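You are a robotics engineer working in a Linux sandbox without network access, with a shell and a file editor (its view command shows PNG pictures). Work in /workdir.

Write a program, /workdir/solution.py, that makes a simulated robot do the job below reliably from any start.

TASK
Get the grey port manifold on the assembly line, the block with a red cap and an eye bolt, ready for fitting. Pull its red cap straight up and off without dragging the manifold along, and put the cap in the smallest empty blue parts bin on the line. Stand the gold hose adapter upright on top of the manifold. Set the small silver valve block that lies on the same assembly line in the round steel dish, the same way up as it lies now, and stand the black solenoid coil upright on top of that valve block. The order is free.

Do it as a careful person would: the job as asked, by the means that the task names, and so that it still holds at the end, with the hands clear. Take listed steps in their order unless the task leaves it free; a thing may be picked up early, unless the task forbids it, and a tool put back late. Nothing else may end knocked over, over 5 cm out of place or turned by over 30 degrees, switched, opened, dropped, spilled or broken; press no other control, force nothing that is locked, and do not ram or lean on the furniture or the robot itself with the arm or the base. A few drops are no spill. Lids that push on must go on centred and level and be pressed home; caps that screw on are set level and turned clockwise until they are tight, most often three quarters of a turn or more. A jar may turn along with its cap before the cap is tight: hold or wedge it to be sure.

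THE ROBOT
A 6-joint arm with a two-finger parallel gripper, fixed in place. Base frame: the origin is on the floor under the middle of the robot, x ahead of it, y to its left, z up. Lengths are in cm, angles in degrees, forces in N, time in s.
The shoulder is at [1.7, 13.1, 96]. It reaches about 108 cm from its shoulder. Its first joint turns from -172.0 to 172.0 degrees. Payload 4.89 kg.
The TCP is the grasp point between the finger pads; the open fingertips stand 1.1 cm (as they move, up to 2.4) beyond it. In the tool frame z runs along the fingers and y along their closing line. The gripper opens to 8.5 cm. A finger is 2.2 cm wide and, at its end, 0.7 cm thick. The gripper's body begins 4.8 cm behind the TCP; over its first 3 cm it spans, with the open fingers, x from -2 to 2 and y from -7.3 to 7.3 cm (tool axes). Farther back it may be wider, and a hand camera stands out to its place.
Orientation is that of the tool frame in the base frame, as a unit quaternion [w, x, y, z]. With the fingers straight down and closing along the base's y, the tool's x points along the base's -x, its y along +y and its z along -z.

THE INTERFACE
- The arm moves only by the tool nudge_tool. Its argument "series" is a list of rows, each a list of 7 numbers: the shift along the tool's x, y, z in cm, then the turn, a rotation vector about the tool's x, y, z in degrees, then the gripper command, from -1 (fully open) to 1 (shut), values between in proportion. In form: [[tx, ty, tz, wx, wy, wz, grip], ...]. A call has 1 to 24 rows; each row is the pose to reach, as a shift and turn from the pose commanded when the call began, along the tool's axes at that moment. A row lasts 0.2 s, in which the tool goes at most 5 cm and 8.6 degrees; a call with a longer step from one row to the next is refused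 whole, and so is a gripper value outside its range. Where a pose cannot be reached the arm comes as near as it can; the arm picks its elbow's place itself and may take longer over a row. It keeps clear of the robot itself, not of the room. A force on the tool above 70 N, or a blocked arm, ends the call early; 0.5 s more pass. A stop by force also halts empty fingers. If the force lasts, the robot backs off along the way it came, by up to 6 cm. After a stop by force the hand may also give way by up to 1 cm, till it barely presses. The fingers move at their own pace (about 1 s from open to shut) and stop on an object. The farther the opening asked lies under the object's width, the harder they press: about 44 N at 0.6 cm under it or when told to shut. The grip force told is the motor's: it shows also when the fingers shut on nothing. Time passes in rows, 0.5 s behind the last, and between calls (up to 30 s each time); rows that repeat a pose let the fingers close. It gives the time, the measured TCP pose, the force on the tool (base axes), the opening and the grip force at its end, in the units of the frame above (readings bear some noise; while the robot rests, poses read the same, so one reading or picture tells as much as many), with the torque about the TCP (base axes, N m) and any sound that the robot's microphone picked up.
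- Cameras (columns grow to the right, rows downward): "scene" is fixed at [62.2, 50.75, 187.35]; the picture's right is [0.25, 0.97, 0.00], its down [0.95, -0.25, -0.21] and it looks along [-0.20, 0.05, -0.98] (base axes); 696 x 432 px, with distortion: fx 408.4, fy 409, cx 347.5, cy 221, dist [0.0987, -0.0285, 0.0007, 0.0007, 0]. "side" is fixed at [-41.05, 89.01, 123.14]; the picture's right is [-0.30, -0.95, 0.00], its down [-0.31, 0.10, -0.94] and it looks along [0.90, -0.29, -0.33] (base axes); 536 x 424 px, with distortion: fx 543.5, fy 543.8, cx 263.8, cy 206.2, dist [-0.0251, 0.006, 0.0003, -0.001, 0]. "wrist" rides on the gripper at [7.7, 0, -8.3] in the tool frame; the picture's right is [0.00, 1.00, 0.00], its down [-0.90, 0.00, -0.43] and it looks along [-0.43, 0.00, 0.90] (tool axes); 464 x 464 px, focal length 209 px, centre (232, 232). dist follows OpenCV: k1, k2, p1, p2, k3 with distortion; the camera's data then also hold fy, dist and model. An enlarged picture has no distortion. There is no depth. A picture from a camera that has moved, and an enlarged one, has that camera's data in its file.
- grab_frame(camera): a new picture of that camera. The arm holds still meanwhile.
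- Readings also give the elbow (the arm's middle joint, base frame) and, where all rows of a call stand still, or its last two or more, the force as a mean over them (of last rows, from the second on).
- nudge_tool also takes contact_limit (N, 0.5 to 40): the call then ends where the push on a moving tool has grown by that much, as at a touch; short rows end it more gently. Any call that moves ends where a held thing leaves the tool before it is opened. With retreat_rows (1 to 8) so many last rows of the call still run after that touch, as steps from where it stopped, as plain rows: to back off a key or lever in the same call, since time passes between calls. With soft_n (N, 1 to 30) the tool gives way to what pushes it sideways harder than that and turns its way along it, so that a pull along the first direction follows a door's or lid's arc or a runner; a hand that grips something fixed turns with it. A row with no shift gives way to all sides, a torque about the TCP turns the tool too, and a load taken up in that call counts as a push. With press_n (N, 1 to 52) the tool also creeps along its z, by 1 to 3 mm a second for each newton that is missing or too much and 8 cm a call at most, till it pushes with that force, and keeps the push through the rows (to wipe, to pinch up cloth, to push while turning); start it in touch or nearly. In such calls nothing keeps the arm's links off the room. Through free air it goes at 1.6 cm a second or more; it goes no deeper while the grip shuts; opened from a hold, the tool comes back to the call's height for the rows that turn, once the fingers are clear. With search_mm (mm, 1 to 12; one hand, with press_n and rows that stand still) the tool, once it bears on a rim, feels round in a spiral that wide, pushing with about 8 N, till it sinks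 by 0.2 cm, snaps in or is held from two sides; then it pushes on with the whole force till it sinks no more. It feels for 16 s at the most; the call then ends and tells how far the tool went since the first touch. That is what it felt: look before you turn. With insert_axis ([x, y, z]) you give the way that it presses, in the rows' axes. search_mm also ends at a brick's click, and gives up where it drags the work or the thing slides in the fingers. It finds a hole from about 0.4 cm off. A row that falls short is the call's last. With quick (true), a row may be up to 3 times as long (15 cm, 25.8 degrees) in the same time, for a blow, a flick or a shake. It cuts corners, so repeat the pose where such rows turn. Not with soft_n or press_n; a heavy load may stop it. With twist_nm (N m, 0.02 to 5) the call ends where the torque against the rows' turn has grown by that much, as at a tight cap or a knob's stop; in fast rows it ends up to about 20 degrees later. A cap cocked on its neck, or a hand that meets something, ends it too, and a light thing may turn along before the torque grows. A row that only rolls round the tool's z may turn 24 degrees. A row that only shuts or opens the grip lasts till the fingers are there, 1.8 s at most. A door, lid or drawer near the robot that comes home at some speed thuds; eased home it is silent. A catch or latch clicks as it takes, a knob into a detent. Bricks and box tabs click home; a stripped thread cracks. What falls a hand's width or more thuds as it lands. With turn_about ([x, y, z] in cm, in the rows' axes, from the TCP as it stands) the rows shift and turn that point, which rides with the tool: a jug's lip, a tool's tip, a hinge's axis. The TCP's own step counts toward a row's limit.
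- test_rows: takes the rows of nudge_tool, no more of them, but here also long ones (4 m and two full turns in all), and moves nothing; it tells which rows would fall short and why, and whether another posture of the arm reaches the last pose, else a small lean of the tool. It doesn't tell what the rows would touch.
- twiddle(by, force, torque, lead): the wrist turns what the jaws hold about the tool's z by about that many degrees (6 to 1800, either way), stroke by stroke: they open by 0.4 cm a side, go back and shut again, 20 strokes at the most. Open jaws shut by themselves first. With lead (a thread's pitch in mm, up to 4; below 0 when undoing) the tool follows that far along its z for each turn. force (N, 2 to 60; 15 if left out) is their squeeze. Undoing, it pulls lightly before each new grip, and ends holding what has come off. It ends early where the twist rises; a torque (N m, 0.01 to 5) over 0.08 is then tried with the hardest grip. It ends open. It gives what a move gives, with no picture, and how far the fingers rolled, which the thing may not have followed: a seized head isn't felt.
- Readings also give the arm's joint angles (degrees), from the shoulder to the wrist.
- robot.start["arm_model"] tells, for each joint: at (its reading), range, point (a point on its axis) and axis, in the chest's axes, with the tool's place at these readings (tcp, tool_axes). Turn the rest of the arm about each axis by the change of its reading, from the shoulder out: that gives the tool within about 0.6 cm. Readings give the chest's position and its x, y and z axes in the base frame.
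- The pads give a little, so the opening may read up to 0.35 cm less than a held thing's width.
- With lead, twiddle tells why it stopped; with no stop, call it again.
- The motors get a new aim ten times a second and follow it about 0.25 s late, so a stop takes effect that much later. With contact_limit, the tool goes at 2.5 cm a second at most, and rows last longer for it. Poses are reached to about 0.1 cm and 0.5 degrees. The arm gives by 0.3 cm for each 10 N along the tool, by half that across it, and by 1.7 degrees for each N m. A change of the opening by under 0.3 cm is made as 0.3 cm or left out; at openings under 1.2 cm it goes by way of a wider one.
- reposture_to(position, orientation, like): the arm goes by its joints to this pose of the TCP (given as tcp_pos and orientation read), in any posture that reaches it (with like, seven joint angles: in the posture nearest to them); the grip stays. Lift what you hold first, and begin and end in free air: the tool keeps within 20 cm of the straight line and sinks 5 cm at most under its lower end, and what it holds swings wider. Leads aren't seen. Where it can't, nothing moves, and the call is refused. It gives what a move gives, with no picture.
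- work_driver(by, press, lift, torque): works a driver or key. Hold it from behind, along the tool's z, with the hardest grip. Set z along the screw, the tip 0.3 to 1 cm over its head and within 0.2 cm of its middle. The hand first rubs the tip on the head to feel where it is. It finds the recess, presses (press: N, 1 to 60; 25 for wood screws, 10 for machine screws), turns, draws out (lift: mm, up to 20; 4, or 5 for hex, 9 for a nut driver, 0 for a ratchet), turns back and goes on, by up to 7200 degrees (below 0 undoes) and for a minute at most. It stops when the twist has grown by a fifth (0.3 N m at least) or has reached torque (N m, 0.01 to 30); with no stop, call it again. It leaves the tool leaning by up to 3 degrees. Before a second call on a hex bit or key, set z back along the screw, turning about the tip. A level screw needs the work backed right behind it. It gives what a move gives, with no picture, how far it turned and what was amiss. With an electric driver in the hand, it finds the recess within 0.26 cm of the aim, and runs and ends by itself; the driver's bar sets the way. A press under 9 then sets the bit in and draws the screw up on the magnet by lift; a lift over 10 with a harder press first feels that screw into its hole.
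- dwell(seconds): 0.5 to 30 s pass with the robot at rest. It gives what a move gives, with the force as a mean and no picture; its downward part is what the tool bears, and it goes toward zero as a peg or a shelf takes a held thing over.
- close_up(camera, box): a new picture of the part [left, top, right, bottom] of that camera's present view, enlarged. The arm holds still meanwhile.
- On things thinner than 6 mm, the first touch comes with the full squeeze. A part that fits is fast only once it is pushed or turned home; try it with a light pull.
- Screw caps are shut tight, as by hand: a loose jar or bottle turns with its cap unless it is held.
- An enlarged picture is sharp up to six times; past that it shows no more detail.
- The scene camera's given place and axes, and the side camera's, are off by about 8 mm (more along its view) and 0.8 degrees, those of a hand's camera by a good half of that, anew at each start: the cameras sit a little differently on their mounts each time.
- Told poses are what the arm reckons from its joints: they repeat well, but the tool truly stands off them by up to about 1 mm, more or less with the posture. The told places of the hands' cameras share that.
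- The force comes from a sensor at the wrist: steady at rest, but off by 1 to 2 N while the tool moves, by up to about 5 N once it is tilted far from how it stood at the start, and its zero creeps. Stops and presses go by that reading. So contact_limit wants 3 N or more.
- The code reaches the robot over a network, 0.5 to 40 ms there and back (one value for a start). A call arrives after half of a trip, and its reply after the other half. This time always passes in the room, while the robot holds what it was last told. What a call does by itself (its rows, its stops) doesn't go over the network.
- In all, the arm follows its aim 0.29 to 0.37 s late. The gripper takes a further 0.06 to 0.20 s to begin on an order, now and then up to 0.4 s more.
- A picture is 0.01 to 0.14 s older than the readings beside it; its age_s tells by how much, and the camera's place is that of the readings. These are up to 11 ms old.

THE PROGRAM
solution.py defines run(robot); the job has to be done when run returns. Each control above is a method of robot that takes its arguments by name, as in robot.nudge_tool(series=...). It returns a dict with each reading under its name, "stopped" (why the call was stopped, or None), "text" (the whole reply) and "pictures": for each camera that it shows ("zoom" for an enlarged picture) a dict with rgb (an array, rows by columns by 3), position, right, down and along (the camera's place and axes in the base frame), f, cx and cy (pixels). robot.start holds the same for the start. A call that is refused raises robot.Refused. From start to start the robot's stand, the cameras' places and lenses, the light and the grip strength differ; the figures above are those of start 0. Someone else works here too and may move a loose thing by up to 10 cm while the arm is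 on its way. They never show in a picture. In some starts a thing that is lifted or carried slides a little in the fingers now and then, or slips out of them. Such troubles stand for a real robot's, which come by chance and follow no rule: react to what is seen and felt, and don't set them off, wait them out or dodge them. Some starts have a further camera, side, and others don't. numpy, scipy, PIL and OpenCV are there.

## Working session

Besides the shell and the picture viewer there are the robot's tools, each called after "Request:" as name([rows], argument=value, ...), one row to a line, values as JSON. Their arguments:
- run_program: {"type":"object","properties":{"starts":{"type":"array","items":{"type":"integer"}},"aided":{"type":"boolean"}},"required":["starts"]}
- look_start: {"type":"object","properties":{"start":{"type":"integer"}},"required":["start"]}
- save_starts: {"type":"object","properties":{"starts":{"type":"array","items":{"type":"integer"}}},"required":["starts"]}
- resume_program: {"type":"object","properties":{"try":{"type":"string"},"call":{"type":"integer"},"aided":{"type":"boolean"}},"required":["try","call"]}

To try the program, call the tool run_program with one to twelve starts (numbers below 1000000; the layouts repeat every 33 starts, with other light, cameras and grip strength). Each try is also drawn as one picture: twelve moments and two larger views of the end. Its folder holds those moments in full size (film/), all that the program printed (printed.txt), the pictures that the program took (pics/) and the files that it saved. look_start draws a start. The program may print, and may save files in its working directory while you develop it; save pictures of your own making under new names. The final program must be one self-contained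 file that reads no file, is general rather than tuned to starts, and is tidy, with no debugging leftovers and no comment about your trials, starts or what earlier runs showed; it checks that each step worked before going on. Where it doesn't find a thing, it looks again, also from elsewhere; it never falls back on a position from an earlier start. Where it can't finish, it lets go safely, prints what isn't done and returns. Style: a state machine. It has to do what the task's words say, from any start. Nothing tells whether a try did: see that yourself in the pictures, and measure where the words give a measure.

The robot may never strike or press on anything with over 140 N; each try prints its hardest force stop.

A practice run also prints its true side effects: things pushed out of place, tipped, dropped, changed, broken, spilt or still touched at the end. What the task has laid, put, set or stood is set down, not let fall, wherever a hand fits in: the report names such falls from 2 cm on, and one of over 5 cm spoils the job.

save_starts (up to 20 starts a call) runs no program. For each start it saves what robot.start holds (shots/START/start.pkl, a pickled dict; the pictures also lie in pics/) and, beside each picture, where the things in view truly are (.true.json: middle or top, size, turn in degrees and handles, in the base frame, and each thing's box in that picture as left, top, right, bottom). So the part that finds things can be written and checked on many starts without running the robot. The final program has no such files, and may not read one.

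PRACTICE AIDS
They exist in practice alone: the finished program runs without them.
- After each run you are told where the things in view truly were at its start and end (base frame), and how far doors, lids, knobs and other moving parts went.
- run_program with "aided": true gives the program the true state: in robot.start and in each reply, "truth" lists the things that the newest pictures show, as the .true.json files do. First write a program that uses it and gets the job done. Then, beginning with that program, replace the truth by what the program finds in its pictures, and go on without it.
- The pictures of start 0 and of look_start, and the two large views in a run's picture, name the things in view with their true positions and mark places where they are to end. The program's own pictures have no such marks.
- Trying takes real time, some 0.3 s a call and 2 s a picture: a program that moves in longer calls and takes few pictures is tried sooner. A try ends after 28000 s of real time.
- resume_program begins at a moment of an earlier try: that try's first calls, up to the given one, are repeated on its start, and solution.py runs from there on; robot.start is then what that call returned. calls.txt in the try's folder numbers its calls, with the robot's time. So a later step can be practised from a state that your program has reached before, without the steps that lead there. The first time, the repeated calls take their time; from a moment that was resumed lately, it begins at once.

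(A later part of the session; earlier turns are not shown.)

View /workdir/dev/a.png

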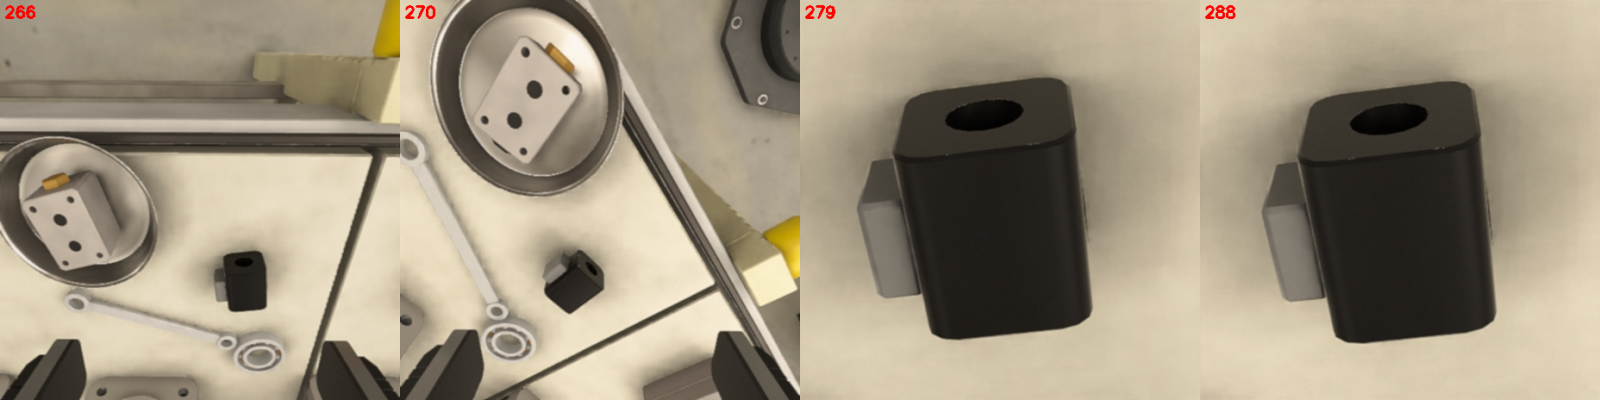

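```bash
cd /workdir && wc -l src/*.py && cat src/a_head.py src/b_models.py
```

```text
  147 src/a_head.py
  204 src/b_models.py
  270 src/c_vision.py
   96 src/d_arm.py
  147 src/e_scene.py
  195 src/f_plan.py
  426 src/g_mission.py
 1485 total
"""Ready the port manifold, and stack the valve block and its coil in the steel dish.

Things are found by fitting simple solid models to the edges and colours in the wrist camera's
pictures. Grasps and paths are chosen by their clearance from what was found, and a state machine
runs the job. Lengths are in cm, angles in degrees, and poses are 4x4 matrices in the base frame.
"""
import functools
import itertools
from collections import Counter
from dataclasses import dataclass
from enum import Enum, auto

import cv2
import numpy as np
from scipy.ndimage import gaussian_filter1d
from scipy.optimize import least_squares
from scipy.spatial import ConvexHull
from scipy.spatial.transform import Rotation

X, Y, Z = np.eye(3)


class Trouble(Exception):
    """A step did not work as planned."""


# ---------------------------------------------------------------------------------- geometry

def norm(v):
    return np.linalg.norm(v, axis=-1)


def unit(v):
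    return v / np.maximum(norm(v), 1e-12)[..., None]


def turn(axis, degrees):
    return cv2.Rodrigues(np.radians(np.asarray(axis, float) * degrees))[0]


def turn_vector(rotation):
    return Rotation.from_matrix(rotation).as_rotvec(degrees=True)


def angle(a, b):
    return np.degrees(np.arctan2(norm(np.cross(a, b)), a @ b))


def swing(a, b):
    """The smallest rotation that takes direction a to b."""
    return turn(unit(np.cross(a, b) + 1e-9 * np.roll(a, 1)), angle(a, b))


def heading(v):
    return np.degrees(np.arctan2(v[1], v[0]))


def wrapped(degrees):
    return (degrees + 180) % 360 - 180


def frame(rotation=np.eye(3), position=(0, 0, 0)):
    pose = np.eye(4)
    pose[:3, :3], pose[:3, 3] = rotation, position
    return pose


def inverse(pose):
    return frame(pose[:3, :3].T, -pose[:3, :3].T @ pose[:3, 3])


def apply(pose, points):
    return np.asarray(points, float) @ pose[:3, :3].T + pose[:3, 3]


def shifted(pose, shift):
    return frame(pose[:3, :3], pose[:3, 3] + shift)


def spun(pose, rotation, centre):
    return frame(rotation, centre - rotation @ centre) @ pose


def apart(a, b):
    """The distance and the angle between two poses."""
    return norm(a[:3, 3] - b[:3, 3]), norm(turn_vector(a[:3, :3].T @ b[:3, :3]))


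def lattice(xs, ys, zs):
    return np.stack(np.meshgrid(xs, ys, zs, indexing="ij"), axis=-1).reshape(-1, 3).astype(float)


def circle(radius, sides=14, centre=(0, 0)):
    a = np.arange(sides) * 2 * np.pi / sides
    return np.c_[np.cos(a), np.sin(a)] * radius + centre


def rectangle(length, width, corner=0.0, steps=3):
    """Outline of a rectangle whose corners are rounded in so many straight steps."""
    arc = np.linspace(0, np.pi / 2, steps + 1)
    quarter = np.c_[np.cos(arc), np.sin(arc)] * corner + [length / 2 - corner, width / 2 - corner]
    half = np.vstack([quarter, quarter[::-1] * (-1, 1)])
    return np.vstack([half, -half])


def loft(*layers, axes=(0, 1, 2)):
    """Corner points of outlines stacked at given heights: (outline, height), ..."""
    points = np.vstack([np.c_[outline, np.full(len(outline), z)] for outline, z in layers])
    return points[:, axes]


class Solid:
    """A convex piece of a thing."""

    def __init__(self, points, colour="grey"):
        self.colour = colour
        self.hull = hull = ConvexHull(points)
        self.corners = hull.points[hull.vertices]
        self.triangles = hull.points[hull.simplices]
        self.planes = np.unique(hull.equations.round(4), axis=0)

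    def edges(self):
        """Yields the two ends of each edge and the normals of the two faces that meet in it."""
        normals = self.hull.equations[:, :3]
        for i, neighbours in enumerate(self.hull.neighbors):
            for k, j in enumerate(neighbours):
                if j > i and normals[i] @ normals[j] < 0.9999:
                    yield (*np.delete(self.triangles[i], k, axis=0), normals[i], normals[j])

    def skin(self):
        """Its corners, and points about a centimetre apart all over its faces."""
        weights = np.array([(i, j, 10 - i - j) for i in range(11) for j in range(11 - i)]) / 10
        points = (weights @ self.triangles).reshape(-1, 3)
        return np.vstack([self.corners, points[np.unique(points // 1.2, True, axis=0)[1]]])

    def distance(self, points):
        """How far the points lie outside (a lower bound), or, if negative, inside."""
        return (points @ self.planes[:, :3].T + self.planes[:, 3]).max(axis=1)

    def crossed(self, starts, ends):
        """Which of the segments run through the solid."""
        height = starts @ self.planes[:, :3].T + self.planes[:, 3]
        rate = (ends - starts) @ self.planes[:, :3].T
        at = -height / np.where(np.abs(rate) < 1e-9, 1e-9, rate)
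        enter = np.where(rate <= -1e-9, at, 0).max(axis=1, initial=0)
        leave = np.where(rate > -1e-9, at, 1).min(axis=1, initial=1)
        return enter < leave


# ---------------------------------------------------------------------------------- the things

COLOURS = ("red", "gold", "blue", "black")


@dataclass
class Mark:
    """A round hole or spot in a face."""
    centre: tuple
    normal: np.ndarray
    radius: float
    colour: str = "grey"


@dataclass
class Pinch:
    """A place where the finger pads can close on a thing."""
    point: tuple
    axis: np.ndarray
    width: float
    depth: float = 1.8      # how far the fingertips go past the point; this centres the pads on it


@dataclass(eq=False)
class Model:
    """A thing's shape in its own frame, whose origin is the middle of its foot."""
    name: str
    solids: list
    marks: list = ()
    pinches: list = ()
    walls: list = ()        # what a hollow thing is made of
    deck: float = None      # the height at which other things stand in it or on it
    ups: tuple = (Z,)       # its directions that may point up, as far as they differ to the eye
    period: int = 360       # the turn after which it looks the same; 0 if it is round
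    likeness: int = 360     # the turn after which it looks much the same
    reversible: bool = False    # whether it looks the same upside down
    spacing: float = 0.25   # between the points of its edges
    slack: float = 0.11     # how far its edges may lie from the true ones

    def __post_init__(self):
        self.body = self.walls or self.solids
        self.corners = np.vstack([solid.corners for solid in self.solids])
        self.skin = np.vstack([solid.skin() for solid in self.solids])
        self.middle = Z * self.corners[:, 2].max() / 2
        self.radius = norm(self.corners - self.middle).max()
        whole = Solid(self.corners - self.middle)
        normals, offsets = whole.planes[:, :3], whole.planes[:, 3:]
        self.sides = normals[whole.distance(-offsets * normals) < 0.003]    # it can rest on these
        edges, patches = [], []
        for index, solid in enumerate(self.solids):
            for a, b, left, right in solid.edges():
                count = int(norm(b - a) / self.spacing + 0.6)
                edges += [(a + (b - a) * (k + 0.5) / count, unit(b - a), left, right,
                           unit(left + right), index, solid.colour) for k in range(count)]
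            if solid.colour in COLOURS:
                patches += [(triangle.mean(axis=0), plane[:3], index, COLOURS.index(solid.colour))
                            for triangle, plane in zip(solid.triangles, solid.hull.equations)]
        for mark in self.marks:
            centre, u = np.array(mark.centre, float), np.roll(mark.normal, 1)
            index = np.argmin([abs(solid.distance(centre[None])[0]) for solid in self.solids])
            for c, s in circle(1.0, max(8, int(2 * np.pi * mark.radius / self.spacing))):
                outward = c * u + s * np.cross(mark.normal, u)
                edges.append((centre + mark.radius * outward, np.cross(mark.normal, outward),
                              mark.normal, mark.normal, outward, index, mark.colour))
        self.edges = [np.array(column) for column in zip(*edges)]
        self.patches = [np.array(column) for column in zip(*patches)]

    def rested(self, up, yaw=0):
        """Its pose when it rests on the origin with about that one of its directions up."""
        rotation = turn(Z, yaw) @ swing(-self.sides[np.argmin(self.sides @ up)], Z)
        position = -rotation @ self.middle
        position[2] = -(self.corners @ rotation[2]).min()
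        return frame(rotation, position)

    def settled(self, pose, floor):
        """The pose of resting on a floor of that height that comes nearest to this one."""
        up = pose[2, :3]
        yaw = turn_vector(pose[:3, :3] @ self.rested(up)[:3, :3].T)[2]
        return shifted(self.rested(up, yaw), (*apply(pose, self.middle)[:2], floor))

    def stances(self, ups=(Z,)):
        """Its poses of rest on the origin, with these directions up, that differ to the eye."""
        return [self.rested(up, yaw) for up in ups
                for yaw in range(0, max(self.period, 1) if up[2] else 360, 15)]

    def turns(self, up):
        """How many quarter turns in the fingers it takes from that direction up to upright."""
        direct = any(abs(pinch.axis @ up) + abs(pinch.axis[2]) < 0.3 for pinch in self.pinches)
        return round(angle(up, Z) / 90) + (not direct)


def hollow(foot, rim, height, deck):
    """The floor and the walls of a vessel with these outlines."""
    sides = [[k - 1, k] for k in range(len(rim))]
    return [Solid(loft((foot, 0), (foot, deck)))] + [
        Solid(loft((foot[s], 0), (0.9 * foot[s], 0), (rim[s], height), (0.85 * rim[s], height)))
        for s in sides]


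def round_pinches(height, width):
    return [Pinch((0, 0, height), np.append(axis, 0), width, 1.0) for axis in circle(1.0, 24)[:12]]


def bin_solids(length, width, height):
    rim, lip = rectangle(length, width, 1.0), height - 0.9
    foot = rectangle(length - 0.75 * height, width - 0.75 * height, 0.8)
    return [loft((rim, lip), (rim, height)), loft((foot, 0), (0.88 * rim, lip))]


def bin_model(length, width, height):
    foot = rectangle(length - 0.6 * height, width - 0.6 * height, steps=0)
    return Model("parts bin", [Solid(p, "blue") for p in bin_solids(length, width, height)],
                 walls=hollow(foot, rectangle(length, width, steps=0), height, BIN_FLOOR),
                 deck=BIN_FLOOR, period=180, spacing=0.5, slack=0.35)


BIN_FLOOR = 0.3
EYE, PORT = (-3.3, 0.0), np.array([3.0, 0.0, 5.6])  # the manifold's eye bolt and its capped port

MANIFOLD = Model("manifold", [
    Solid(loft((rectangle(12, 9, 0.7), 0), (rectangle(11.9, 8.9, 0.7), 5.6))),
    Solid(loft((circle(1.3, centre=EYE), 5.6), (circle(0.8, centre=EYE), 6.6))),
    Solid(loft(*[(circle(r, 16, (EYE[0], 8.95)), y)
                 for r, y in ((2.1, -0.55), (2.5, -0.25), (2.5, 0.25), (2.1, 0.55))],
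               axes=(0, 2, 1))),
], deck=5.6, spacing=0.4)

CAP = Model("red cap", [
    Solid(loft((circle(1.65), 0), (circle(1.65), 0.35)), "red"),
    Solid(loft((circle(1.33), 0.35), (circle(1.24), 2.2)), "red"),
], pinches=round_pinches(1.4, 3.3) + [Pinch((0, 0, 1.1), Z, 2.2, 1.0)],
    ups=(Z, -Z, Y), period=0, spacing=0.2)

ADAPTER = Model("hose adapter", [
    Solid(loft((circle(1.56, 6), 0), (circle(1.56, 6), 0.9)), "gold"),
    Solid(loft((circle(1.06), 0.9), (circle(1.06), 3.05), (circle(0.72), 3.8)), "gold"),
], [Mark((0, 0, 3.8), Z, 0.5)], round_pinches(2.3, 2.1), ups=(Z, -Z, Y), period=60, spacing=0.15)

COIL = Model("solenoid coil", [
    Solid(loft(*[(rectangle(side, side, 0.7), z)
                 for side, z in ((4.15, 0), (4.4, 0.13), (4.4, 5.07), (4.15, 5.2))]), "black"),
    Solid(loft((rectangle(2.8, 2.8, 0.15, 1), -2.2), (rectangle(2.7, 2.7, 0.15, 1), -3.35),
               axes=(0, 2, 1)) + 2.6 * Z),
], pinches=[Pinch((0, 0, 2.9), X, 4.4), Pinch((0, -0.6, 2.9), Y, 5.6), Pinch((0, 0, 2.6), Z, 5.2)],
    ups=(Z, X, Y, -Y), likeness=90, reversible=True)

BLOCK = Model("valve block", [
    Solid(loft((rectangle(7, 5, 0.3, 1), 0), (rectangle(7, 5, 0.3, 1), 5))),
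    Solid(loft(*[(circle(1.2, 6, (0, 2.6)), x) for x in (-4.1, -3.5)], axes=(2, 0, 1)), "gold"),
], [Mark((x, 0, 5), Z, 0.57, "black") for x in (-1.3, 1.3)]
    + [Mark((x, y, 5), Z, 0.3) for x in (-2.7, 2.7) for y in (-1.7, 1.7)],
    [Pinch((0, 0, 3.0), Y, 5.0), Pinch((0, 0, 2.5), Z, 5.0)],
    deck=5.0, ups=(Z, -Z, Y, -Y, X, -X), likeness=180)

DISH = Model("steel dish", [Solid(loft((circle(6.6, 32), 0), (circle(7.4, 32), 4.15)))],
             [Mark((0, 0, 1.4), Z, 6.28)], walls=hollow(circle(6.8, 16), circle(7.6, 16), 4.2, 1.4),
             deck=1.4, period=0, spacing=0.4, slack=0.15)


# ---------------------------------------------------------------------------------- the hand

FULL_OPENING, FINGER_WIDTH = 8.5, 2.2
FINGERS_DOWN = np.diag([-1.0, 1.0, -1.0])


def hand_rotation(yaw, tilt, roll=0.0):
    """Fingers down, the camera behind them as seen along the yaw, the wrist tilted back."""
    return turn(Z, yaw) @ turn(Y, -tilt) @ turn(X, roll) @ FINGERS_DOWN


def hand_angles(poses):
    """Yaw, tilt and roll of the hand, for one pose or for many."""
    x, y, z = (poses[..., :3, :3] @ FINGERS_DOWN).T
    return np.array([heading(x), np.degrees(np.arcsin(x[2].clip(-1, 1))), heading((z[2], y[2]))])


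def fingertip(opening):
    """How far the fingertips stand beyond the TCP: they swing forward as they shut."""
    return 5.715 * np.sqrt(1 - (0.645 - (FULL_OPENING - opening) / 11.43) ** 2) - 3.27


@functools.lru_cache(None)
def hand_model(opening):
    """Fingers, linkage, body, wrist and, last, the camera, in the tool frame."""
    y, z = opening / 2, fingertip(opening)
    crank = (6.2 - 0.08 * (FULL_OPENING - opening), -8.7 + 0.28 * (FULL_OPENING - opening))

    def link(half_width, *joints):
        outline = np.vstack([circle(0.55, 8, joint) for joint in joints])
        return loft((outline, -half_width), (outline, half_width), axes=(2, 0, 1))

    finger = [lattice((-FINGER_WIDTH / 2, FINGER_WIDTH / 2), (y, y + 0.75), (z - 3.75, z)),
              link(1.35, (y + 0.9, z - 2.2), (y + 0.75, z - 4.45), (y + 2.55, z - 5.1)),
              link(1.95, (y + 0.75, z - 4.45), (1.3, -7.75)),
              link(1.35, (y + 2.55, z - 5.1), crank)]
    body = [loft((rectangle(4.0, 5.0), -4.8), (rectangle(4.0, 7.8), -6.7), (circle(3.9, 12), -10)),
            loft((circle(3.9, 12), -10), (circle(4.2, 12), -18)),
            loft((circle(5.5, 6), -18), (circle(5.5, 6), -30)),
            lattice((-6.2, -3.5), (-1.8, 1.8), (-12.0, -8.3)),
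            lattice(*[(-1.4, 1.4)] * 3) @ turn(Y, -25).T + (8.3, 0, -9.6)]
    return Model("hand", [Solid(p) for p in finger + [f * (1, -1, 1) for f in finger] + body],
                 spacing=9)
```

```bash
cd /workdir && cat src/c_vision.py src/d_arm.py
```

```text
# ---------------------------------------------------------------------------------- seeing

DIRECTIONS = 8      # of edges, told apart in a search
GOOD_FIT = 0.62     # the score from which a thing counts as seen


def unscreened(points, eye, screens):
    """Which points have none of the screens between them and the eye."""
    seen = np.ones(len(points), bool)
    for pose, solids in screens:
        local, origin = apply(inverse(pose), points), apply(inverse(pose), eye)
        local += 0.15 * unit(origin - local)
        for solid in solids:
            seen &= ~solid.crossed(local, origin)
    return seen


class View:
    """One picture, with its camera and with the screens: posed solids that may hide things."""

    def __init__(self, picture, mount=np.eye(4), screens=()):
        self.told = frame(np.c_[picture["right"], picture["down"], picture["along"]],
                          picture["position"])
        self.mount, self.screens = mount, screens
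        self.focal, self.centre = picture["f"], np.array([picture["cx"], picture["cy"]]) - 0.5
        rgb = cv2.GaussianBlur(picture["rgb"].astype(np.float32), (0, 0), 0.7)
        self.size = np.array(rgb.shape[1::-1])
        self.tone, light = np.log(rgb + 20), rgb.mean(axis=2)
        r, g, b = np.moveaxis(rgb / (rgb.sum(axis=2, keepdims=True) + 25), 2, 0)
        red = np.minimum(r - g - 0.15, r - b + 0.15) / 0.15
        strengths = {"red": red,
                     "gold": np.minimum((np.minimum(g, r - 0.04) - b - 0.05) / 0.1, 2 - red),
                     "blue": (b - r - 0.08) / 0.16,
                     "black": (0.55 - light / np.percentile(light, 90)) / 0.3}
        self.colour = np.clip(np.dstack([strengths[c] for c in COLOURS]), 0, 1).astype(np.float32)

    @property
    def camera(self):
        return self.told @ self.mount

    @property
    def eye(self):
        return self.camera[:3, 3]

    def project(self, points):
        local = apply(inverse(self.camera), points)
        return local[..., :2] / np.maximum(local[..., 2:], 1e-3) * self.focal + self.centre

    def ray(self, pixel):
        return unit(self.camera[:3, :3] @ np.append(pixel - self.centre, self.focal))

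    def sees(self, points):
        """Which points lie in the picture with no screen before them."""
        pixels = self.project(points)
        inside = ((pixels >= 2) & (pixels < self.size - 3)).all(axis=-1)
        return inside & unscreened(points, self.eye, self.screens)

    @staticmethod
    def sample(image, pixels):
        return cv2.remap(image, np.clip(pixels, -9, 9999).astype(np.float32), None,
                         cv2.INTER_LINEAR, borderMode=cv2.BORDER_REPLICATE)

    def blobs(self, colour, least):
        """The pixels of each patch of a colour, the largest first."""
        mask = (self.colour[..., COLOURS.index(colour)] > 0.5).astype(np.uint8)
        count, labels, stats, _ = cv2.connectedComponentsWithStats(mask)
        blobs = [np.argwhere(labels == k)[:, ::-1] for k in range(1, count) if stats[k, 4] >= least]
        return sorted(blobs, key=len, reverse=True)

    def features(self, tolerance):
        """For each pixel: the edges within the tolerance, by direction, and then its colours."""
        dx, dy = (cv2.Sobel(self.tone, -1, *order) / 8 for order in ((1, 0), (0, 1)))
        energy = (dx * dx + dy * dy).mean(axis=2)
        twice = np.arctan2((-2 * dx * dy).mean(axis=2), (dy * dy - dx * dx).mean(axis=2))
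        disc = cv2.getStructuringElement(cv2.MORPH_ELLIPSE, (2 * tolerance + 1,) * 2)
        strength = energy / (energy + 0.018 ** 2)
        edges = [cv2.dilate(strength * np.cos(twice - a).clip(0) ** 2, disc)
                 for a in np.arange(DIRECTIONS) * 2 * np.pi / DIRECTIONS]
        edges = np.dstack([cv2.blur(edge, (3, 3)) for edge in edges])
        return np.dstack([edges - 0.6 * edges.mean(axis=2, keepdims=True), self.colour])


def unhidden(model, points, owner, eye):
    """Which of the model's points are not behind another part of it, seen from the eye."""
    seen = np.ones(len(points), bool)
    for index, solid in enumerate(model.solids):
        seen &= (owner == index) | ~solid.crossed(points + 0.03 * unit(eye - points), eye)
    return seen


def outline(model, pose, eye):
    """The model's edges that show from the eye: points, tangents, outward directions, and the
    index of the colour that ends at each, or -1."""
    points, tangents, left, right, outward, owner, colours = model.edges
    eye = apply(inverse(pose), eye)
    sight = unit(eye - points)
    facing = np.c_[(left * sight).sum(axis=1), (right * sight).sum(axis=1)] > 0.02
    bend = (left * right).sum(axis=1)
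    border = (facing.sum(axis=1) == 1) | (facing[:, 0] & (bend > 0.9999))
    crease = facing.all(axis=1) & (bend < 0.55) & (colours != "blue")
    seen = (border | crease) & unhidden(model, points, owner, eye)
    colour = (colours[:, None] == COLOURS) @ np.arange(1, len(COLOURS) + 1) - 1
    for index, solid in enumerate(model.solids):
        if solid.colour in COLOURS:
            backed = solid.crossed(points + 0.05 * outward, points - 30 * sight) & (owner != index)
            seen &= ~(border & backed & (colours == solid.colour))
    return (apply(pose, points[seen]), tangents[seen] @ pose[:3, :3].T,
            outward[seen] @ pose[:3, :3].T, np.where(border, colour, -1)[seen])


def tints(model, pose, eye):
    """Points on the model's coloured faces that show from the eye, and their colours' indices."""
    if not model.patches:
        return np.zeros((0, 3)), np.zeros(0, int)
    points, normals, owner, colours = model.patches
    eye = apply(inverse(pose), eye)
    seen = ((normals * unit(eye - points)).sum(axis=1) > 0.3) & unhidden(model, points, owner, eye)
    return apply(pose, points[seen]), colours[seen]


class EdgeMatch:
    """The edges that a picture has near the outline of a model at a pose."""

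    def __init__(self, view, model, pose, reach):
        points, tangents, outward, colour = outline(model, pose, view.eye)
        seen = view.sees(points) & view.sees(points + 0.15 * outward)
        self.count = seen.sum()
        self.share, self.usable = self.count / max(len(seen), 1), self.count >= 8
        if not self.usable:
            return
        self.points, colour = points[seen], colour[seen]
        pixels = view.project(self.points)
        slope = np.dstack([view.project(self.points + 0.01 * a) - pixels for a in (X, Y, Z)]) * 100
        along = unit(np.einsum("nij,nj->ni", slope, tangents[seen]))
        across = along[:, ::-1] * (1, -1)
        across *= np.sign(np.einsum("ni,nij,nj->n", across, slope, outward[seen]) + 1e-9)[:, None]
        gradient = np.einsum("ni,nij->nj", across, slope)
        scale = norm(gradient)[:, None]
        self.gradient, self.pixel = unit(gradient), 1 / np.median(scale)

        step = max(0.7 * self.pixel, 0.02)
        offsets = np.arange(-int(reach / step) - 4, int(reach / step) + 5) * step
        lines = pixels[:, None] + offsets[:, None] * (across * scale)[:, None]
        sideways = (along * scale)[:, None] * max(self.pixel, 0.04)

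        def slopes(image):
            profile = sum(view.sample(image, lines + k * sideways) for k in range(-2, 3)) / 5
            return gaussian_filter1d(profile, 1.0, axis=1, order=1)

        plain = np.sqrt((slopes(view.tone) ** 2).mean(axis=2)) / 0.012
        tinted = -slopes(view.colour)[np.arange(len(colour)), :, colour] / 0.06
        response = np.where((colour >= 0)[:, None], tinted, plain)
        before, here, after = response[:, :-2], response[:, 1:-1], response[:, 2:]
        peak = (here > before) & (here >= after) & (here > 0)
        fine = 0.5 * (before - after) / np.minimum(before - 2 * here + after, -1e-6)
        self.offsets = offsets[1:-1] + np.where(peak, fine, 0) * step
        self.strength = np.where(peak, here ** 2 / (here ** 2 + 1), 0)

    def pull(self, expected, spread):
        """For each point, the offset of its likely edge, and how far to trust that."""
        spread = max(spread, 0.7 * self.pixel)
        weights = self.strength * np.exp(-0.5 * ((self.offsets - expected[:, None]) / spread) ** 2)
        total = weights.sum(axis=1) + 1e-9
        return (weights * self.offsets).sum(axis=1) / total, total / (total + 0.2)


@dataclass
class Fit:
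    pose: np.ndarray
    score: float    # how much of what should show of the model does, 0 to 1
    share: float    # how much of its outline is in view
    count: int      # how many points of its outline are in view

    @property
    def evidence(self):
        """Of two good fits, this favours the one that explains more."""
        return (self.score - 0.5) * self.count


def rate(views, model, pose):
    """How well the views bear out the model at the pose."""
    scores, shares, count = [], [], 0
    for view in views:
        match, score = EdgeMatch(view, model, pose, model.slack + 0.1), 0.0
        if match.usable:
            near = np.abs(match.offsets) < max(model.slack, 1.1 * match.pixel)
            score = np.minimum(1, 1.5 * (match.strength * near).max(axis=1)).mean()
            points, colours = tints(model, pose, view.eye)
            seen = view.sees(points)
            if seen.sum() >= 3:
                values = view.sample(view.colour, view.project(points[seen])[None])[0]
                score *= min(1, (values[np.arange(seen.sum()), colours[seen]] > 0.4).mean() / 0.8)
        scores.append(score)
        shares.append(match.share)
        count += match.count
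    return Fit(pose, np.dot(scores, shares) / (sum(shares) + 1e-9), np.mean(shares), count)


RESTING = (3, 3, 0, 0, 0, 30)
UPRIGHT = (3, 3, 3, 0, 0, 30)
FREE = (3, 3, 3, 30, 30, 30)
MOUNT_PLAY = (0.5, 0.5, 0.5, 0.6, 0.6, 0.6)


def fit(views, model, pose, play=RESTING, axes=np.eye(3), reach=0.8, calibrate=False):
    """Draws the model onto the edges in the views. The play says how far it may shift along and
    turn about the axes. To calibrate, the camera's mount is fitted too, and set in the views."""
    play = np.r_[play, np.multiply(MOUNT_PLAY, calibrate)] + 1e-4
    play[[3, 4, 5, 9, 10, 11]] *= np.pi / 180
    prior, gone = np.diag(play ** -2.0), np.zeros(12)
    if model.period == 0:
        spin = pose[:3, 2] @ axes
        prior[3:6, 3:6] += 1e6 * np.outer(spin, spin)
    for spread in np.geomspace(reach / 2, model.slack / 2, 9 if calibrate else 5):
        middle, terms = apply(pose, model.middle), []
        for view in views:
            match = EdgeMatch(view, model, pose, 2.5 * spread)
            if match.usable:
                g, points, lens = match.gradient, match.points, view.camera[:3, :3]
                terms.append((match, np.c_[g @ axes, np.cross(points - middle, g) @ axes,
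                                           -g @ lens, -np.cross(points - view.eye, g) @ lens]))
        step = np.zeros(12)
        for _ in range(5):
            matrix, vector = prior.copy(), -prior @ gone
            for match, rows in terms:
                offset, trust = match.pull(rows @ step, spread)
                weighted = rows.T * trust / (0.1 + spread) ** 2
                matrix += weighted @ rows
                vector += weighted @ offset
            step = np.linalg.solve(matrix, vector)
        gone += step
        pose = shifted(spun(pose, turn(axes @ step[3:6], 180 / np.pi), middle), axes @ step[:3])
        if calibrate:
            for view in views:
                view.mount = view.mount @ frame(turn(step[9:], 180 / np.pi), step[6:9])
    return rate(views, model, pose)


def search(view, model, stances, places, keep=6):
    """The likeliest poses of the model, in any of the stances at any of the places."""
    places = places[view.sees(places + model.middle)]
    if not len(places):
        return []
    features = view.features(max(1, round(0.4 * view.focal / np.median(norm(places - view.eye)))))
    tiles, found = np.unique(places // 12, axis=0, return_inverse=True)[1].ravel(), []
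    for tile, stance in itertools.product(range(tiles.max() + 1), stances):
        here = places[tiles == tile]
        pose, shifts = shifted(stance, here.mean(axis=0)), here - here.mean(axis=0)

        def mean_feature(points, channels):
            some = np.linspace(0, len(points) - 1, min(len(points), 60)).astype(int)
            pixels = view.project(points[some] + shifts[:, None]).round().clip(0, view.size - 1)
            columns, rows = pixels.astype(int).T
            return features[rows, columns, channels[some, None]].mean(axis=0)

        points, tangents, _, _ = outline(model, pose, view.eye)
        slant = heading((view.project(points + 0.05 * tangents) - view.project(points)).T)
        score = mean_feature(points, (slant * DIRECTIONS / 180).round().astype(int) % DIRECTIONS)
        points, colours = tints(model, pose, view.eye)
        if len(points) >= 3:
            score *= 0.3 + 0.9 * mean_feature(points, DIRECTIONS + colours)
        found.append((score.max(), shifted(pose, shifts[score.argmax()])))
    best = []
    for _, pose in sorted(found, key=lambda entry: -entry[0]):
        gaps = (apart(pose, other) for other in best)
        if len(best) < keep and all(shift > 1.5 or twist > 25 for shift, twist in gaps):
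            best.append(pose)
    return best


# ---------------------------------------------------------------------------------- the arm

def stepping(poses, pace):
    """Poses along straight paths through these, at most the pace and 6 degrees apart. The hand
    turns the way that does not take it through facing the robot."""
    steps = []
    for pair in zip(poses, poses[1:]):
        a, b = (np.r_[pose[:3, 3], hand_angles(pose)] for pose in pair)
        for end in (a, b):
            end[3] = heading(end) + wrapped(end[3] - heading(end))
        count = int(np.ceil(max(norm((b - a)[:3]) / pace, norm((b - a)[3:]) / 6) - 0.01))
        steps += [frame(hand_rotation(*s[3:]), s[:3]) for s in np.linspace(a, b, count + 1)[1:]]
    return steps


class Arm:
    """Works the robot's controls and keeps its latest readings."""

    def __init__(self, robot):
        self.robot = robot
        self.read(robot.start)
        self.wide = View(robot.start["pictures"]["wrist"])
        self.lens, self.mount = inverse(self.pose) @ self.wide.camera, np.eye(4)
        self.asked, self.held_width = FULL_OPENING, 0.0

    def read(self, reply):
        self.pose = frame(Rotation.from_quat(np.roll(reply["orientation"], -1)).as_matrix(),
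                          reply["tcp_pos"])
        self.opening, self.force = reply["grip_width"], np.array(reply["contact_force"])
        return reply

    def rows(self, poses):
        grip = 1 - 2 * self.asked / FULL_OPENING
        return [[*step[:3, 3].tolist(), *turn_vector(step[:3, :3]).tolist(), grip]
                for step in inverse(self.pose) @ np.array(poses)]

    def can_follow(self, *poses):
        steps = stepping([self.pose, *poses], 8.0) or [self.pose]
        steps = steps[::-(len(steps) // 24 + 1)][::-1]
        return "fall short" not in self.robot.test_rows(series=self.rows(steps))["text"]

    def send(self, poses, **options):
        """Runs one series of rows, and tells whether it was stopped."""
        reply = self.read(self.robot.nudge_tool(series=self.rows(poses), **options))
        if self.opening < 0.6 * self.held_width or "left the tool" in str(reply["stopped"]):
            raise Trouble("it slipped out of the fingers")
        return bool(reply["stopped"])

    def feel(self, *poses, pace=1.0, **options):
        """Moves through the poses until something stops the hand, and tells whether it did."""
        for _ in range(3):
            steps = stepping([self.pose, *poses], pace)
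            for first in range(0, len(steps), 24):
                if self.send(steps[first:first + 24], **options):
                    return True
            shift, twist = apart(poses[-1], self.pose)
            error, poses = max(shift, twist / 5), poses[-1:]
            if error < 0.12:
                break
        if error > 0.8:
            raise Trouble("the arm did not reach its pose")
        return False

    def move(self, *poses, pace=3.0, **options):
        if self.feel(*poses, pace=pace, **options):
            raise Trouble("the hand met something on its way")

    def open_to(self, width):
        if abs(width - self.asked) > 0.1:
            self.asked, self.held_width = width, 0.0
            self.send([self.pose])

    def settle(self):
        """Lets what is falling come to rest, and tells whether the fingers hold anything."""
        self.read(self.robot.dwell(seconds=2.0))
        self.held_width = self.opening if self.asked == 0 and self.opening > 0.5 else 0.0
        return bool(self.held_width)

    def aimed(self, point, distance, yaw, tilt):
        """The hand's pose with the point that far from the camera, a little above the fingers."""
        rotation = hand_rotation(yaw, tilt)
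        return frame(rotation, point - rotation @ apply(self.lens, distance * unit(Z - 0.15 * Y)))

    def picture(self, point=None, radius=None):
        """The wrist camera's whole picture, or its part round a point, enlarged."""
        if point is None:
            return self.robot.grab_frame(camera="wrist")["pictures"]["wrist"]
        self.wide.told = self.pose @ self.lens @ self.mount
        pixels = self.wide.project(point + radius * unit(lattice(*[(-1, 0, 1)] * 3)))
        low, high, size = pixels.min(axis=0), pixels.max(axis=0), self.wide.size.min()
        side = int(np.clip((high - low).max(), size / 6 + 1, size))
        corner = np.clip((low + high - side) / 2, 0, self.wide.size - side).astype(int)
        box = [*corner.tolist(), *(corner + side).tolist()]
        return self.robot.close_up(camera="wrist", box=box)["pictures"]["zoom"]
```

```bash
cd /workdir && cat src/e_scene.py src/f_plan.py
```

```text
# ---------------------------------------------------------------------------------- the line

OVERHANG, HEADROOM = 3.5, 6.9   # machinery may stick out this far over the belt, from this height
LITTER = 2.0                    # flat things of up to this height may lie about on the belt
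TOUCH = 1000.0                  # the cost of running into something


@dataclass(eq=False)
class Thing:
    model: Model
    pose: np.ndarray = None     # None until it has been found
    fallen: bool = False        # if so, its pose is only a guess

    @property
    def centre(self):
        return apply(self.pose, self.model.middle)

    @property
    def foot(self):
        return apply(self.pose, self.model.corners)[:, 2].min()

    def floor(self, points):
        """The height of its deck where that is under or over the points, and elsewhere 0."""
        if self.model.deck is None or self.pose[2, 2] < 0.95:
            return np.zeros(len(points))
        local = apply(inverse(self.pose), points) * (1, 1, 0) + (self.model.deck - 0.1) * Z
        within = np.any([solid.distance(local) < 0 for solid in self.model.solids], axis=0)
        return within * (self.pose[2, 3] + self.model.deck)

    def bears(self, other):
        return other is not self and abs(self.floor(other.centre[None])[0] - other.foot) < 0.7


class Line:
    """The free strip of the belt, between its front edge and the machinery, and the things on it.
    In its frame, x runs across from the front edge, y runs along, and z is up from the belt."""

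    def __init__(self, views, manifold):
        steps = np.arange(-55, 55, 0.5)
        offsets, shape = lattice(steps, steps, [0]), (len(steps), len(steps))
        points, around = manifold.pose[:3, 3] + offsets, np.abs(norm(offsets) - 11) < 3
        seen, bare = np.zeros((2, len(points)), bool)
        for view in views:
            visible = view.sees(points)
            tone = view.sample(view.tone, view.project(points).reshape(*shape, 2)).reshape(-1, 3)
            beside = tone[visible & around]
            tone -= np.median(beside[beside.sum(axis=1) >= np.median(beside.sum(axis=1))], axis=0)
            seen |= visible
            bare |= visible & (np.abs(tone.mean(axis=1)) < 0.25) & (np.ptp(tone, axis=1) < 0.07)

        def profile(cells, yaw):
            return np.histogram(offsets[cells] @ turn(Z, yaw)[:, 0], np.arange(-50, 50.5, 1))[0]

        yaws = heading(manifold.centre) + np.arange(-90, 90, 0.5)
        self.facing = max(yaws, key=lambda yaw: (profile(bare, yaw) ** 2).sum())
        covered = profile(bare, self.facing) < 0.5 * profile(seen, self.facing)
        front, back = -covered[:50][::-1].argmax(), covered[50:].argmax()
        if min(-front, back) < 4:
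            raise Trouble("the belt cannot be made out")
        self.across = turn(Z, self.facing)[:, 0]
        self.pose = frame(turn(Z, self.facing), manifold.pose[:3, 3] + front * self.across)
        self.depth, self.things = back - front, [manifold]

        roomy = cv2.blur(bare.reshape(shape).astype(np.float32), (19, 19))[::6, ::6] > 0.97
        bays = apply(inverse(self.pose), points.reshape(*shape, 3)[::6, ::6][roomy])
        self.bays = bays[(bays[:, 0] > 6) & (bays[:, 0] < self.depth - 10)]

    def screens(self, but):
        return [(thing.pose, thing.model.body) for thing in self.things if thing is not but]

    def relocate(self, thing, pose):
        """Notes where a thing is now; what rests on it has gone along."""
        for other in self.things:
            if thing.bears(other):
                self.relocate(other, pose @ inverse(thing.pose) @ other.pose)
        thing.pose, thing.fallen = pose, False

    def floor(self, points, but=None):
        """The height at which a thing would rest at each point: on the belt or on another thing."""
        floors = [thing.floor(points) for thing in self.things if thing is not but]
        return np.max([np.full(len(points), self.pose[2, 3]), *floors], axis=0)

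    def places(self, point, reach, but=None):
        """Spots round the point where a thing may rest."""
        steps = np.arange(-reach, reach, 0.6)
        local = lattice(steps, steps, [0])
        local = local[norm(local) < reach] + apply(inverse(self.pose), point)
        places = apply(self.pose, local[(local[:, 0] > -1) & (local[:, 0] < self.depth + 10)])
        places[:, 2] = self.floor(places, but)
        return places

    def gaps(self, points, but, margin):
        """How near the points come to each part of the things that they come near to at all."""
        gaps = []
        for thing in self.things:
            near = points[norm(points - thing.centre) < thing.model.radius + margin]
            if len(near) and thing is not but:
                near = apply(inverse(thing.pose), near)
                gaps += [solid.distance(near).min() for solid in thing.model.body]
        return gaps

    def cost(self, points, but, margin):
        """Grows as the points come within the margin of the machinery, the belt or a thing."""
        across, _, height = apply(inverse(self.pose), points).T
        machinery = [(self.depth - across).min(),
                     np.maximum(self.depth - OVERHANG - across, HEADROOM - height).min()]
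        solid = [height.min()] + self.gaps(points, but, margin)
        shortfall = np.maximum(margin - np.array(machinery + solid), 0)
        sweeping = 0.2 * np.maximum(LITTER - height, 0).sum()
        return shortfall @ shortfall + sweeping + TOUCH * (min(solid) < 0.1)


def measure_bin(views, centre, belt):
    """The blue bin near the centre, shaped to its silhouettes, or None if they fit no bin."""
    directions, sightings = circle(1.0, 24).T, []
    for view in views:
        blobs = view.blobs("blue", 0.02 * view.size.prod())
        if blobs:
            blob = blobs[np.argmin([norm(b.mean(axis=0) - view.project(centre)) for b in blobs])]
            sightings.append((view, (blob @ directions).max(axis=0)))
    if not sightings:
        return None

    def pose_of(guess):
        return frame(turn(Z, guess[2]), (guess[0], guess[1], belt))

    def misfit(guess):
        corners = apply(pose_of(guess), np.vstack(bin_solids(*guess[3:])))
        return np.hstack([((view.project(corners) @ directions).max(axis=0) - extents)
                          * norm(centre - view.eye) / view.focal for view, extents in sightings])

    bounds = ([-np.inf] * 3 + [8, 8, 3], np.inf)
    results = [least_squares(misfit, (*centre[:2], yaw, 20, 15, 7), bounds=bounds,
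                             loss="soft_l1", f_scale=0.1) for yaw in (0, 45, 90, 135)]
    best = min(results, key=lambda result: result.cost)
    return Thing(bin_model(*best.x[3:]), pose_of(best.x)) if np.abs(best.fun).mean() < 0.5 else None


def looks_empty(views, parts_bin):
    """Whether nothing but blue shows through the bin's mouth."""
    x, y, height = parts_bin.model.corners.max(axis=0) - (1.5, 1.5, 0)
    mouth = apply(parts_bin.pose, lattice(np.arange(-x, x, 0.25), np.arange(-y, y, 0.25), [height]))
    colours = [v.sample(v.colour, v.project(mouth)[None])[0, v.sees(mouth)] for v in views]
    blue = np.vstack(colours)[:, COLOURS.index("blue")]
    return len(blue) > len(mouth) / 2 and (blue < 0.3).mean() < 0.02


# ---------------------------------------------------------------------------------- planning

STAND_OFF = 10.0                        # from how far the hand comes in, and how far it backs off
TAKING_SPARE, LEAVING_SPARE = 2.8, 1.8  # how much wider than a thing the fingers are opened


@dataclass
class Goals:
    """Poses at which a thing may be set down, in the frame of its carrier, and their costs."""
    carrier: object     # a thing, or the line itself
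    local: np.ndarray
    costs: np.ndarray

    def __post_init__(self):
        self.local, self.costs = np.reshape(self.local, (-1, 4, 4)), np.array(self.costs)

    @property
    def poses(self):
        return self.carrier.pose @ self.local


@dataclass(eq=False)
class Job:
    """To set one thing down in or on another, its carrier."""
    words: str
    thing: Thing
    carrier: Thing
    spots: list             # where to, in the carrier's frame; the first is the best
    leeway: float           # how far from there it may end
    upright: bool = True
    yaw_step: int = 15
    after: "Job" = None     # what has to be done first
    set_down: bool = False  # whether the hand has let go of it there
    done: bool = False      # whether it has then been seen there
    setbacks: int = 0

    def in_place(self):
        middle = apply(inverse(self.carrier.pose), self.thing.centre)
        return (self.carrier.bears(self.thing) and norm(middle[:2] - self.spots[0]) < self.leeway
                and (angle(self.thing.pose[:3, 2], Z) < 6 or not self.upright))

    def goals(self):
        up = Z if self.upright else self.thing.pose[2, :3]
        stances = [self.thing.model.rested(up, yaw) for yaw in range(0, 360, self.yaw_step)]
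        pairs = list(itertools.product(stances, np.array(self.spots)))
        return Goals(self.carrier,
                     [shifted(stance, (*spot, self.carrier.model.deck)) for stance, spot in pairs],
                     [0.3 * norm(spot - self.spots[0]) for _, spot in pairs])


@dataclass
class Grasp:
    hold: np.ndarray    # the thing's pose in the tool frame
    width: float

    def tool(self, pose):
        return pose @ inverse(self.hold)


def backed(tool, distance):
    return shifted(tool, -distance * tool[:3, 2])


class Planner:
    """Chooses viewpoints, grasps and routes that keep the arm and its load clear."""

    LOOKS = [(0, 10), (55, 5), (-55, 5), (0, 35), (100, 0), (-100, 0), (0, -10), (40, 30),
             (-40, 30)]     # the hand's yaw, from facing the line, and its tilt

    def __init__(self, arm, line):
        self.arm, self.line = arm, line

    def reachable(self, *poses):
        """Whether the arm gets to these poses, its middle wrist joint keeping off the belt."""
        for tool in poses:
            sideways = np.cross(Z, tool[:3, 3])
            wrist = backed(tool, 24)[:3, 3] + 10 * unit(np.cross(sideways, tool[:3, 2]))
            if wrist[2] < self.line.pose[2, 3] + 9:
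                return False
        return self.arm.can_follow(*poses)

    def hand_cost(self, tool, opening, but=None, margin=1.5):
        return self.line.cost(apply(tool, hand_model(round(opening, 1)).skin), but, margin)

    def hidden(self, thing, tool):
        """How much of the thing's outline other things hide from the camera."""
        eye = (tool @ self.arm.lens)[:3, 3]
        points = outline(thing.model, thing.pose, eye)[0]
        return 1 - unscreened(points, eye, self.line.screens(thing)).mean()

    def viewpoints(self, point, distance, thing=None):
        """Hand poses from which the camera sees the point, or the thing there, from that far."""
        for yaw, tilt in self.LOOKS:
            aimed = self.arm.aimed(point, distance, self.line.facing + yaw, tilt)
            for tool in (shifted(aimed, -out * self.line.across) for out in range(0, 13, 2)):
                if self.hand_cost(tool, FULL_OPENING) < 0.5:
                    if (not thing or self.hidden(thing, tool) < 0.55) and self.reachable(tool):
                        yield tool
                    break

    def awkwardness(self, tools):
        yaw, tilt, roll = hand_angles(tools)
        yaw = wrapped(yaw - self.line.facing)
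        too_far = (np.abs(yaw) > 140) | (np.abs(tilt) > 72) | (np.abs(roll) > 40)
        return (yaw / 80) ** 2 + ((tilt - 5) / 30) ** 2 + (roll / 10) ** 2 + TOUCH * too_far

    def access_cost(self, tool, width, spare, thing):
        """The cost of coming in to the pose, and of closing and opening the fingers there."""
        opening = min(width + spare, FULL_OPENING)
        return self.hand_cost(tool, width, thing, margin=0.4) + sum(
            self.hand_cost(backed(tool, back), opening, thing, margin)
            for back, margin in ((0, 1.0), (2.5, 1.8), (5, 1.8), (STAND_OFF, 1.8)))

    def grasps(self, thing):
        """Yields the ways to take the thing where it is, each with its cost."""
        for pinch, sign, tilt in itertools.product(thing.model.pinches, (1, -1), range(-70, 55, 5)):
            axis, point = sign * thing.pose[:3, :3] @ pinch.axis, apply(thing.pose, pinch.point)
            rotation = hand_rotation(heading(axis) - 90, tilt)
            rotation = swing(rotation[:, 1], axis) @ rotation
            tip = fingertip(pinch.width)
            tool = backed(frame(rotation, point), tip - pinch.depth)
            tips = lattice(*np.outer((FINGER_WIDTH, pinch.width), (-0.5, 0.5)), [tip])
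            tool[2, 3] += max(0, thing.foot + 0.4 - apply(tool, tips)[:, 2].min())
            cost = self.awkwardness(tool) + norm(pinch.point[:2])
            if cost < TOUCH:
                yield cost, Grasp(inverse(tool) @ thing.pose, pinch.width)

    def parking(self, thing):
        """Goals on the bare belt nearby, where the thing is as close to upright as can be."""
        model, line = thing.model, self.line
        here = apply(inverse(line.pose), thing.centre) * (1, 1, 0)
        bays = [bay for bay in sorted(line.bays, key=lambda bay: norm(bay - here))
                if min(line.gaps(apply(line.pose, [bay + Z]), thing, 8), default=8) >= 8]
        options = list(itertools.product(bays[:12:3], (Z, X, -X, Y, -Y), range(0, 360, 15)))
        return Goals(line, [shifted(model.rested(up, yaw), bay) for bay, up, yaw in options],
                     [25 * model.turns(up) + 0.05 * norm(bay - here) for bay, up, _ in options])

    def goal_costs(self, thing, grasp, goals):
        tools = grasp.tool(goals.poses)
        turned = hand_angles(tools)[0] - hand_angles(grasp.tool(thing.pose))[0]
        return goals.costs + self.awkwardness(tools) + np.abs(wrapped(turned)) / 120

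    def best_goal(self, thing, grasp, goals, bound=TOUCH):
        """The cheapest goal for the thing, thus held, and its cost, if that is under the bound."""
        poses, costs, best = goals.poses, self.goal_costs(thing, grasp, goals), None
        for index in np.argsort(costs)[:60]:
            if costs[index] >= bound:
                break
            tool = grasp.tool(poses[index])
            cost = costs[index] + self.access_cost(tool, grasp.width, LEAVING_SPARE, thing)
            if cost < bound and self.reachable(tool):
                best, bound = poses[index], cost
        return best, bound

    def transfer(self, thing, goals, failed):
        """The best grasp that serves both to take the thing and to set it down at some goal.
        It is to be unlike the hand's poses in the tries that failed."""
        options, best, bound = [], None, TOUCH
        for cost, grasp in self.grasps(thing):
            tool = grasp.tool(thing.pose)
            least = self.goal_costs(thing, grasp, goals).min(initial=TOUCH)
            if least < TOUCH:
                cost += self.access_cost(tool, grasp.width, TAKING_SPARE, thing)
                for shift, twist in (apart(tool, other) for other in failed):
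                    cost += 4 * max(0, 1 - shift / 2 - twist / 40)
                options.append((cost + least, cost, grasp, tool))
        for least, cost, grasp, tool in sorted(options, key=lambda option: option[0])[:100]:
            if least < bound:
                cost += 4 * self.hidden(thing, tool)
                goal, extra = self.best_goal(thing, grasp, goals, bound - cost)
                if goal is not None and self.reachable(backed(tool, STAND_OFF), tool):
                    best, bound = grasp, cost + extra
        return best

    def route(self, goal, load=None):
        """Waypoints to the goal: out from the machinery if need be, up, across and down."""
        start, skin = self.arm.pose, hand_model(round(self.arm.opening, 1)).skin
        if load:
            skin = np.vstack([skin, apply(inverse(start) @ load.pose, load.model.skin)])
        best, bound = None, TOUCH
        detours = itertools.product((0, 3, 5, 7, 10), (0, 1.5, 3, 4.5, 7, 10, 15))
        for out, rise in sorted(detours, key=sum):
            height, cost = max(start[2, 3], goal[2, 3]) + rise, 0.5 * (out + rise)
            aside = shifted(start, -out * self.line.across)
            way = [aside, *(shifted(p, (height - p[2, 3]) * Z) for p in (aside, goal)), goal]
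            for pose in stepping([start, *way], 2.0):
                if cost < bound:
                    cost += self.line.cost(apply(pose, skin), load, margin=2.0)
            if cost < bound and self.reachable(*way):
                best, bound = way, cost
        if best is None:
            raise Trouble("there is no clear way for the hand")
        return best
```

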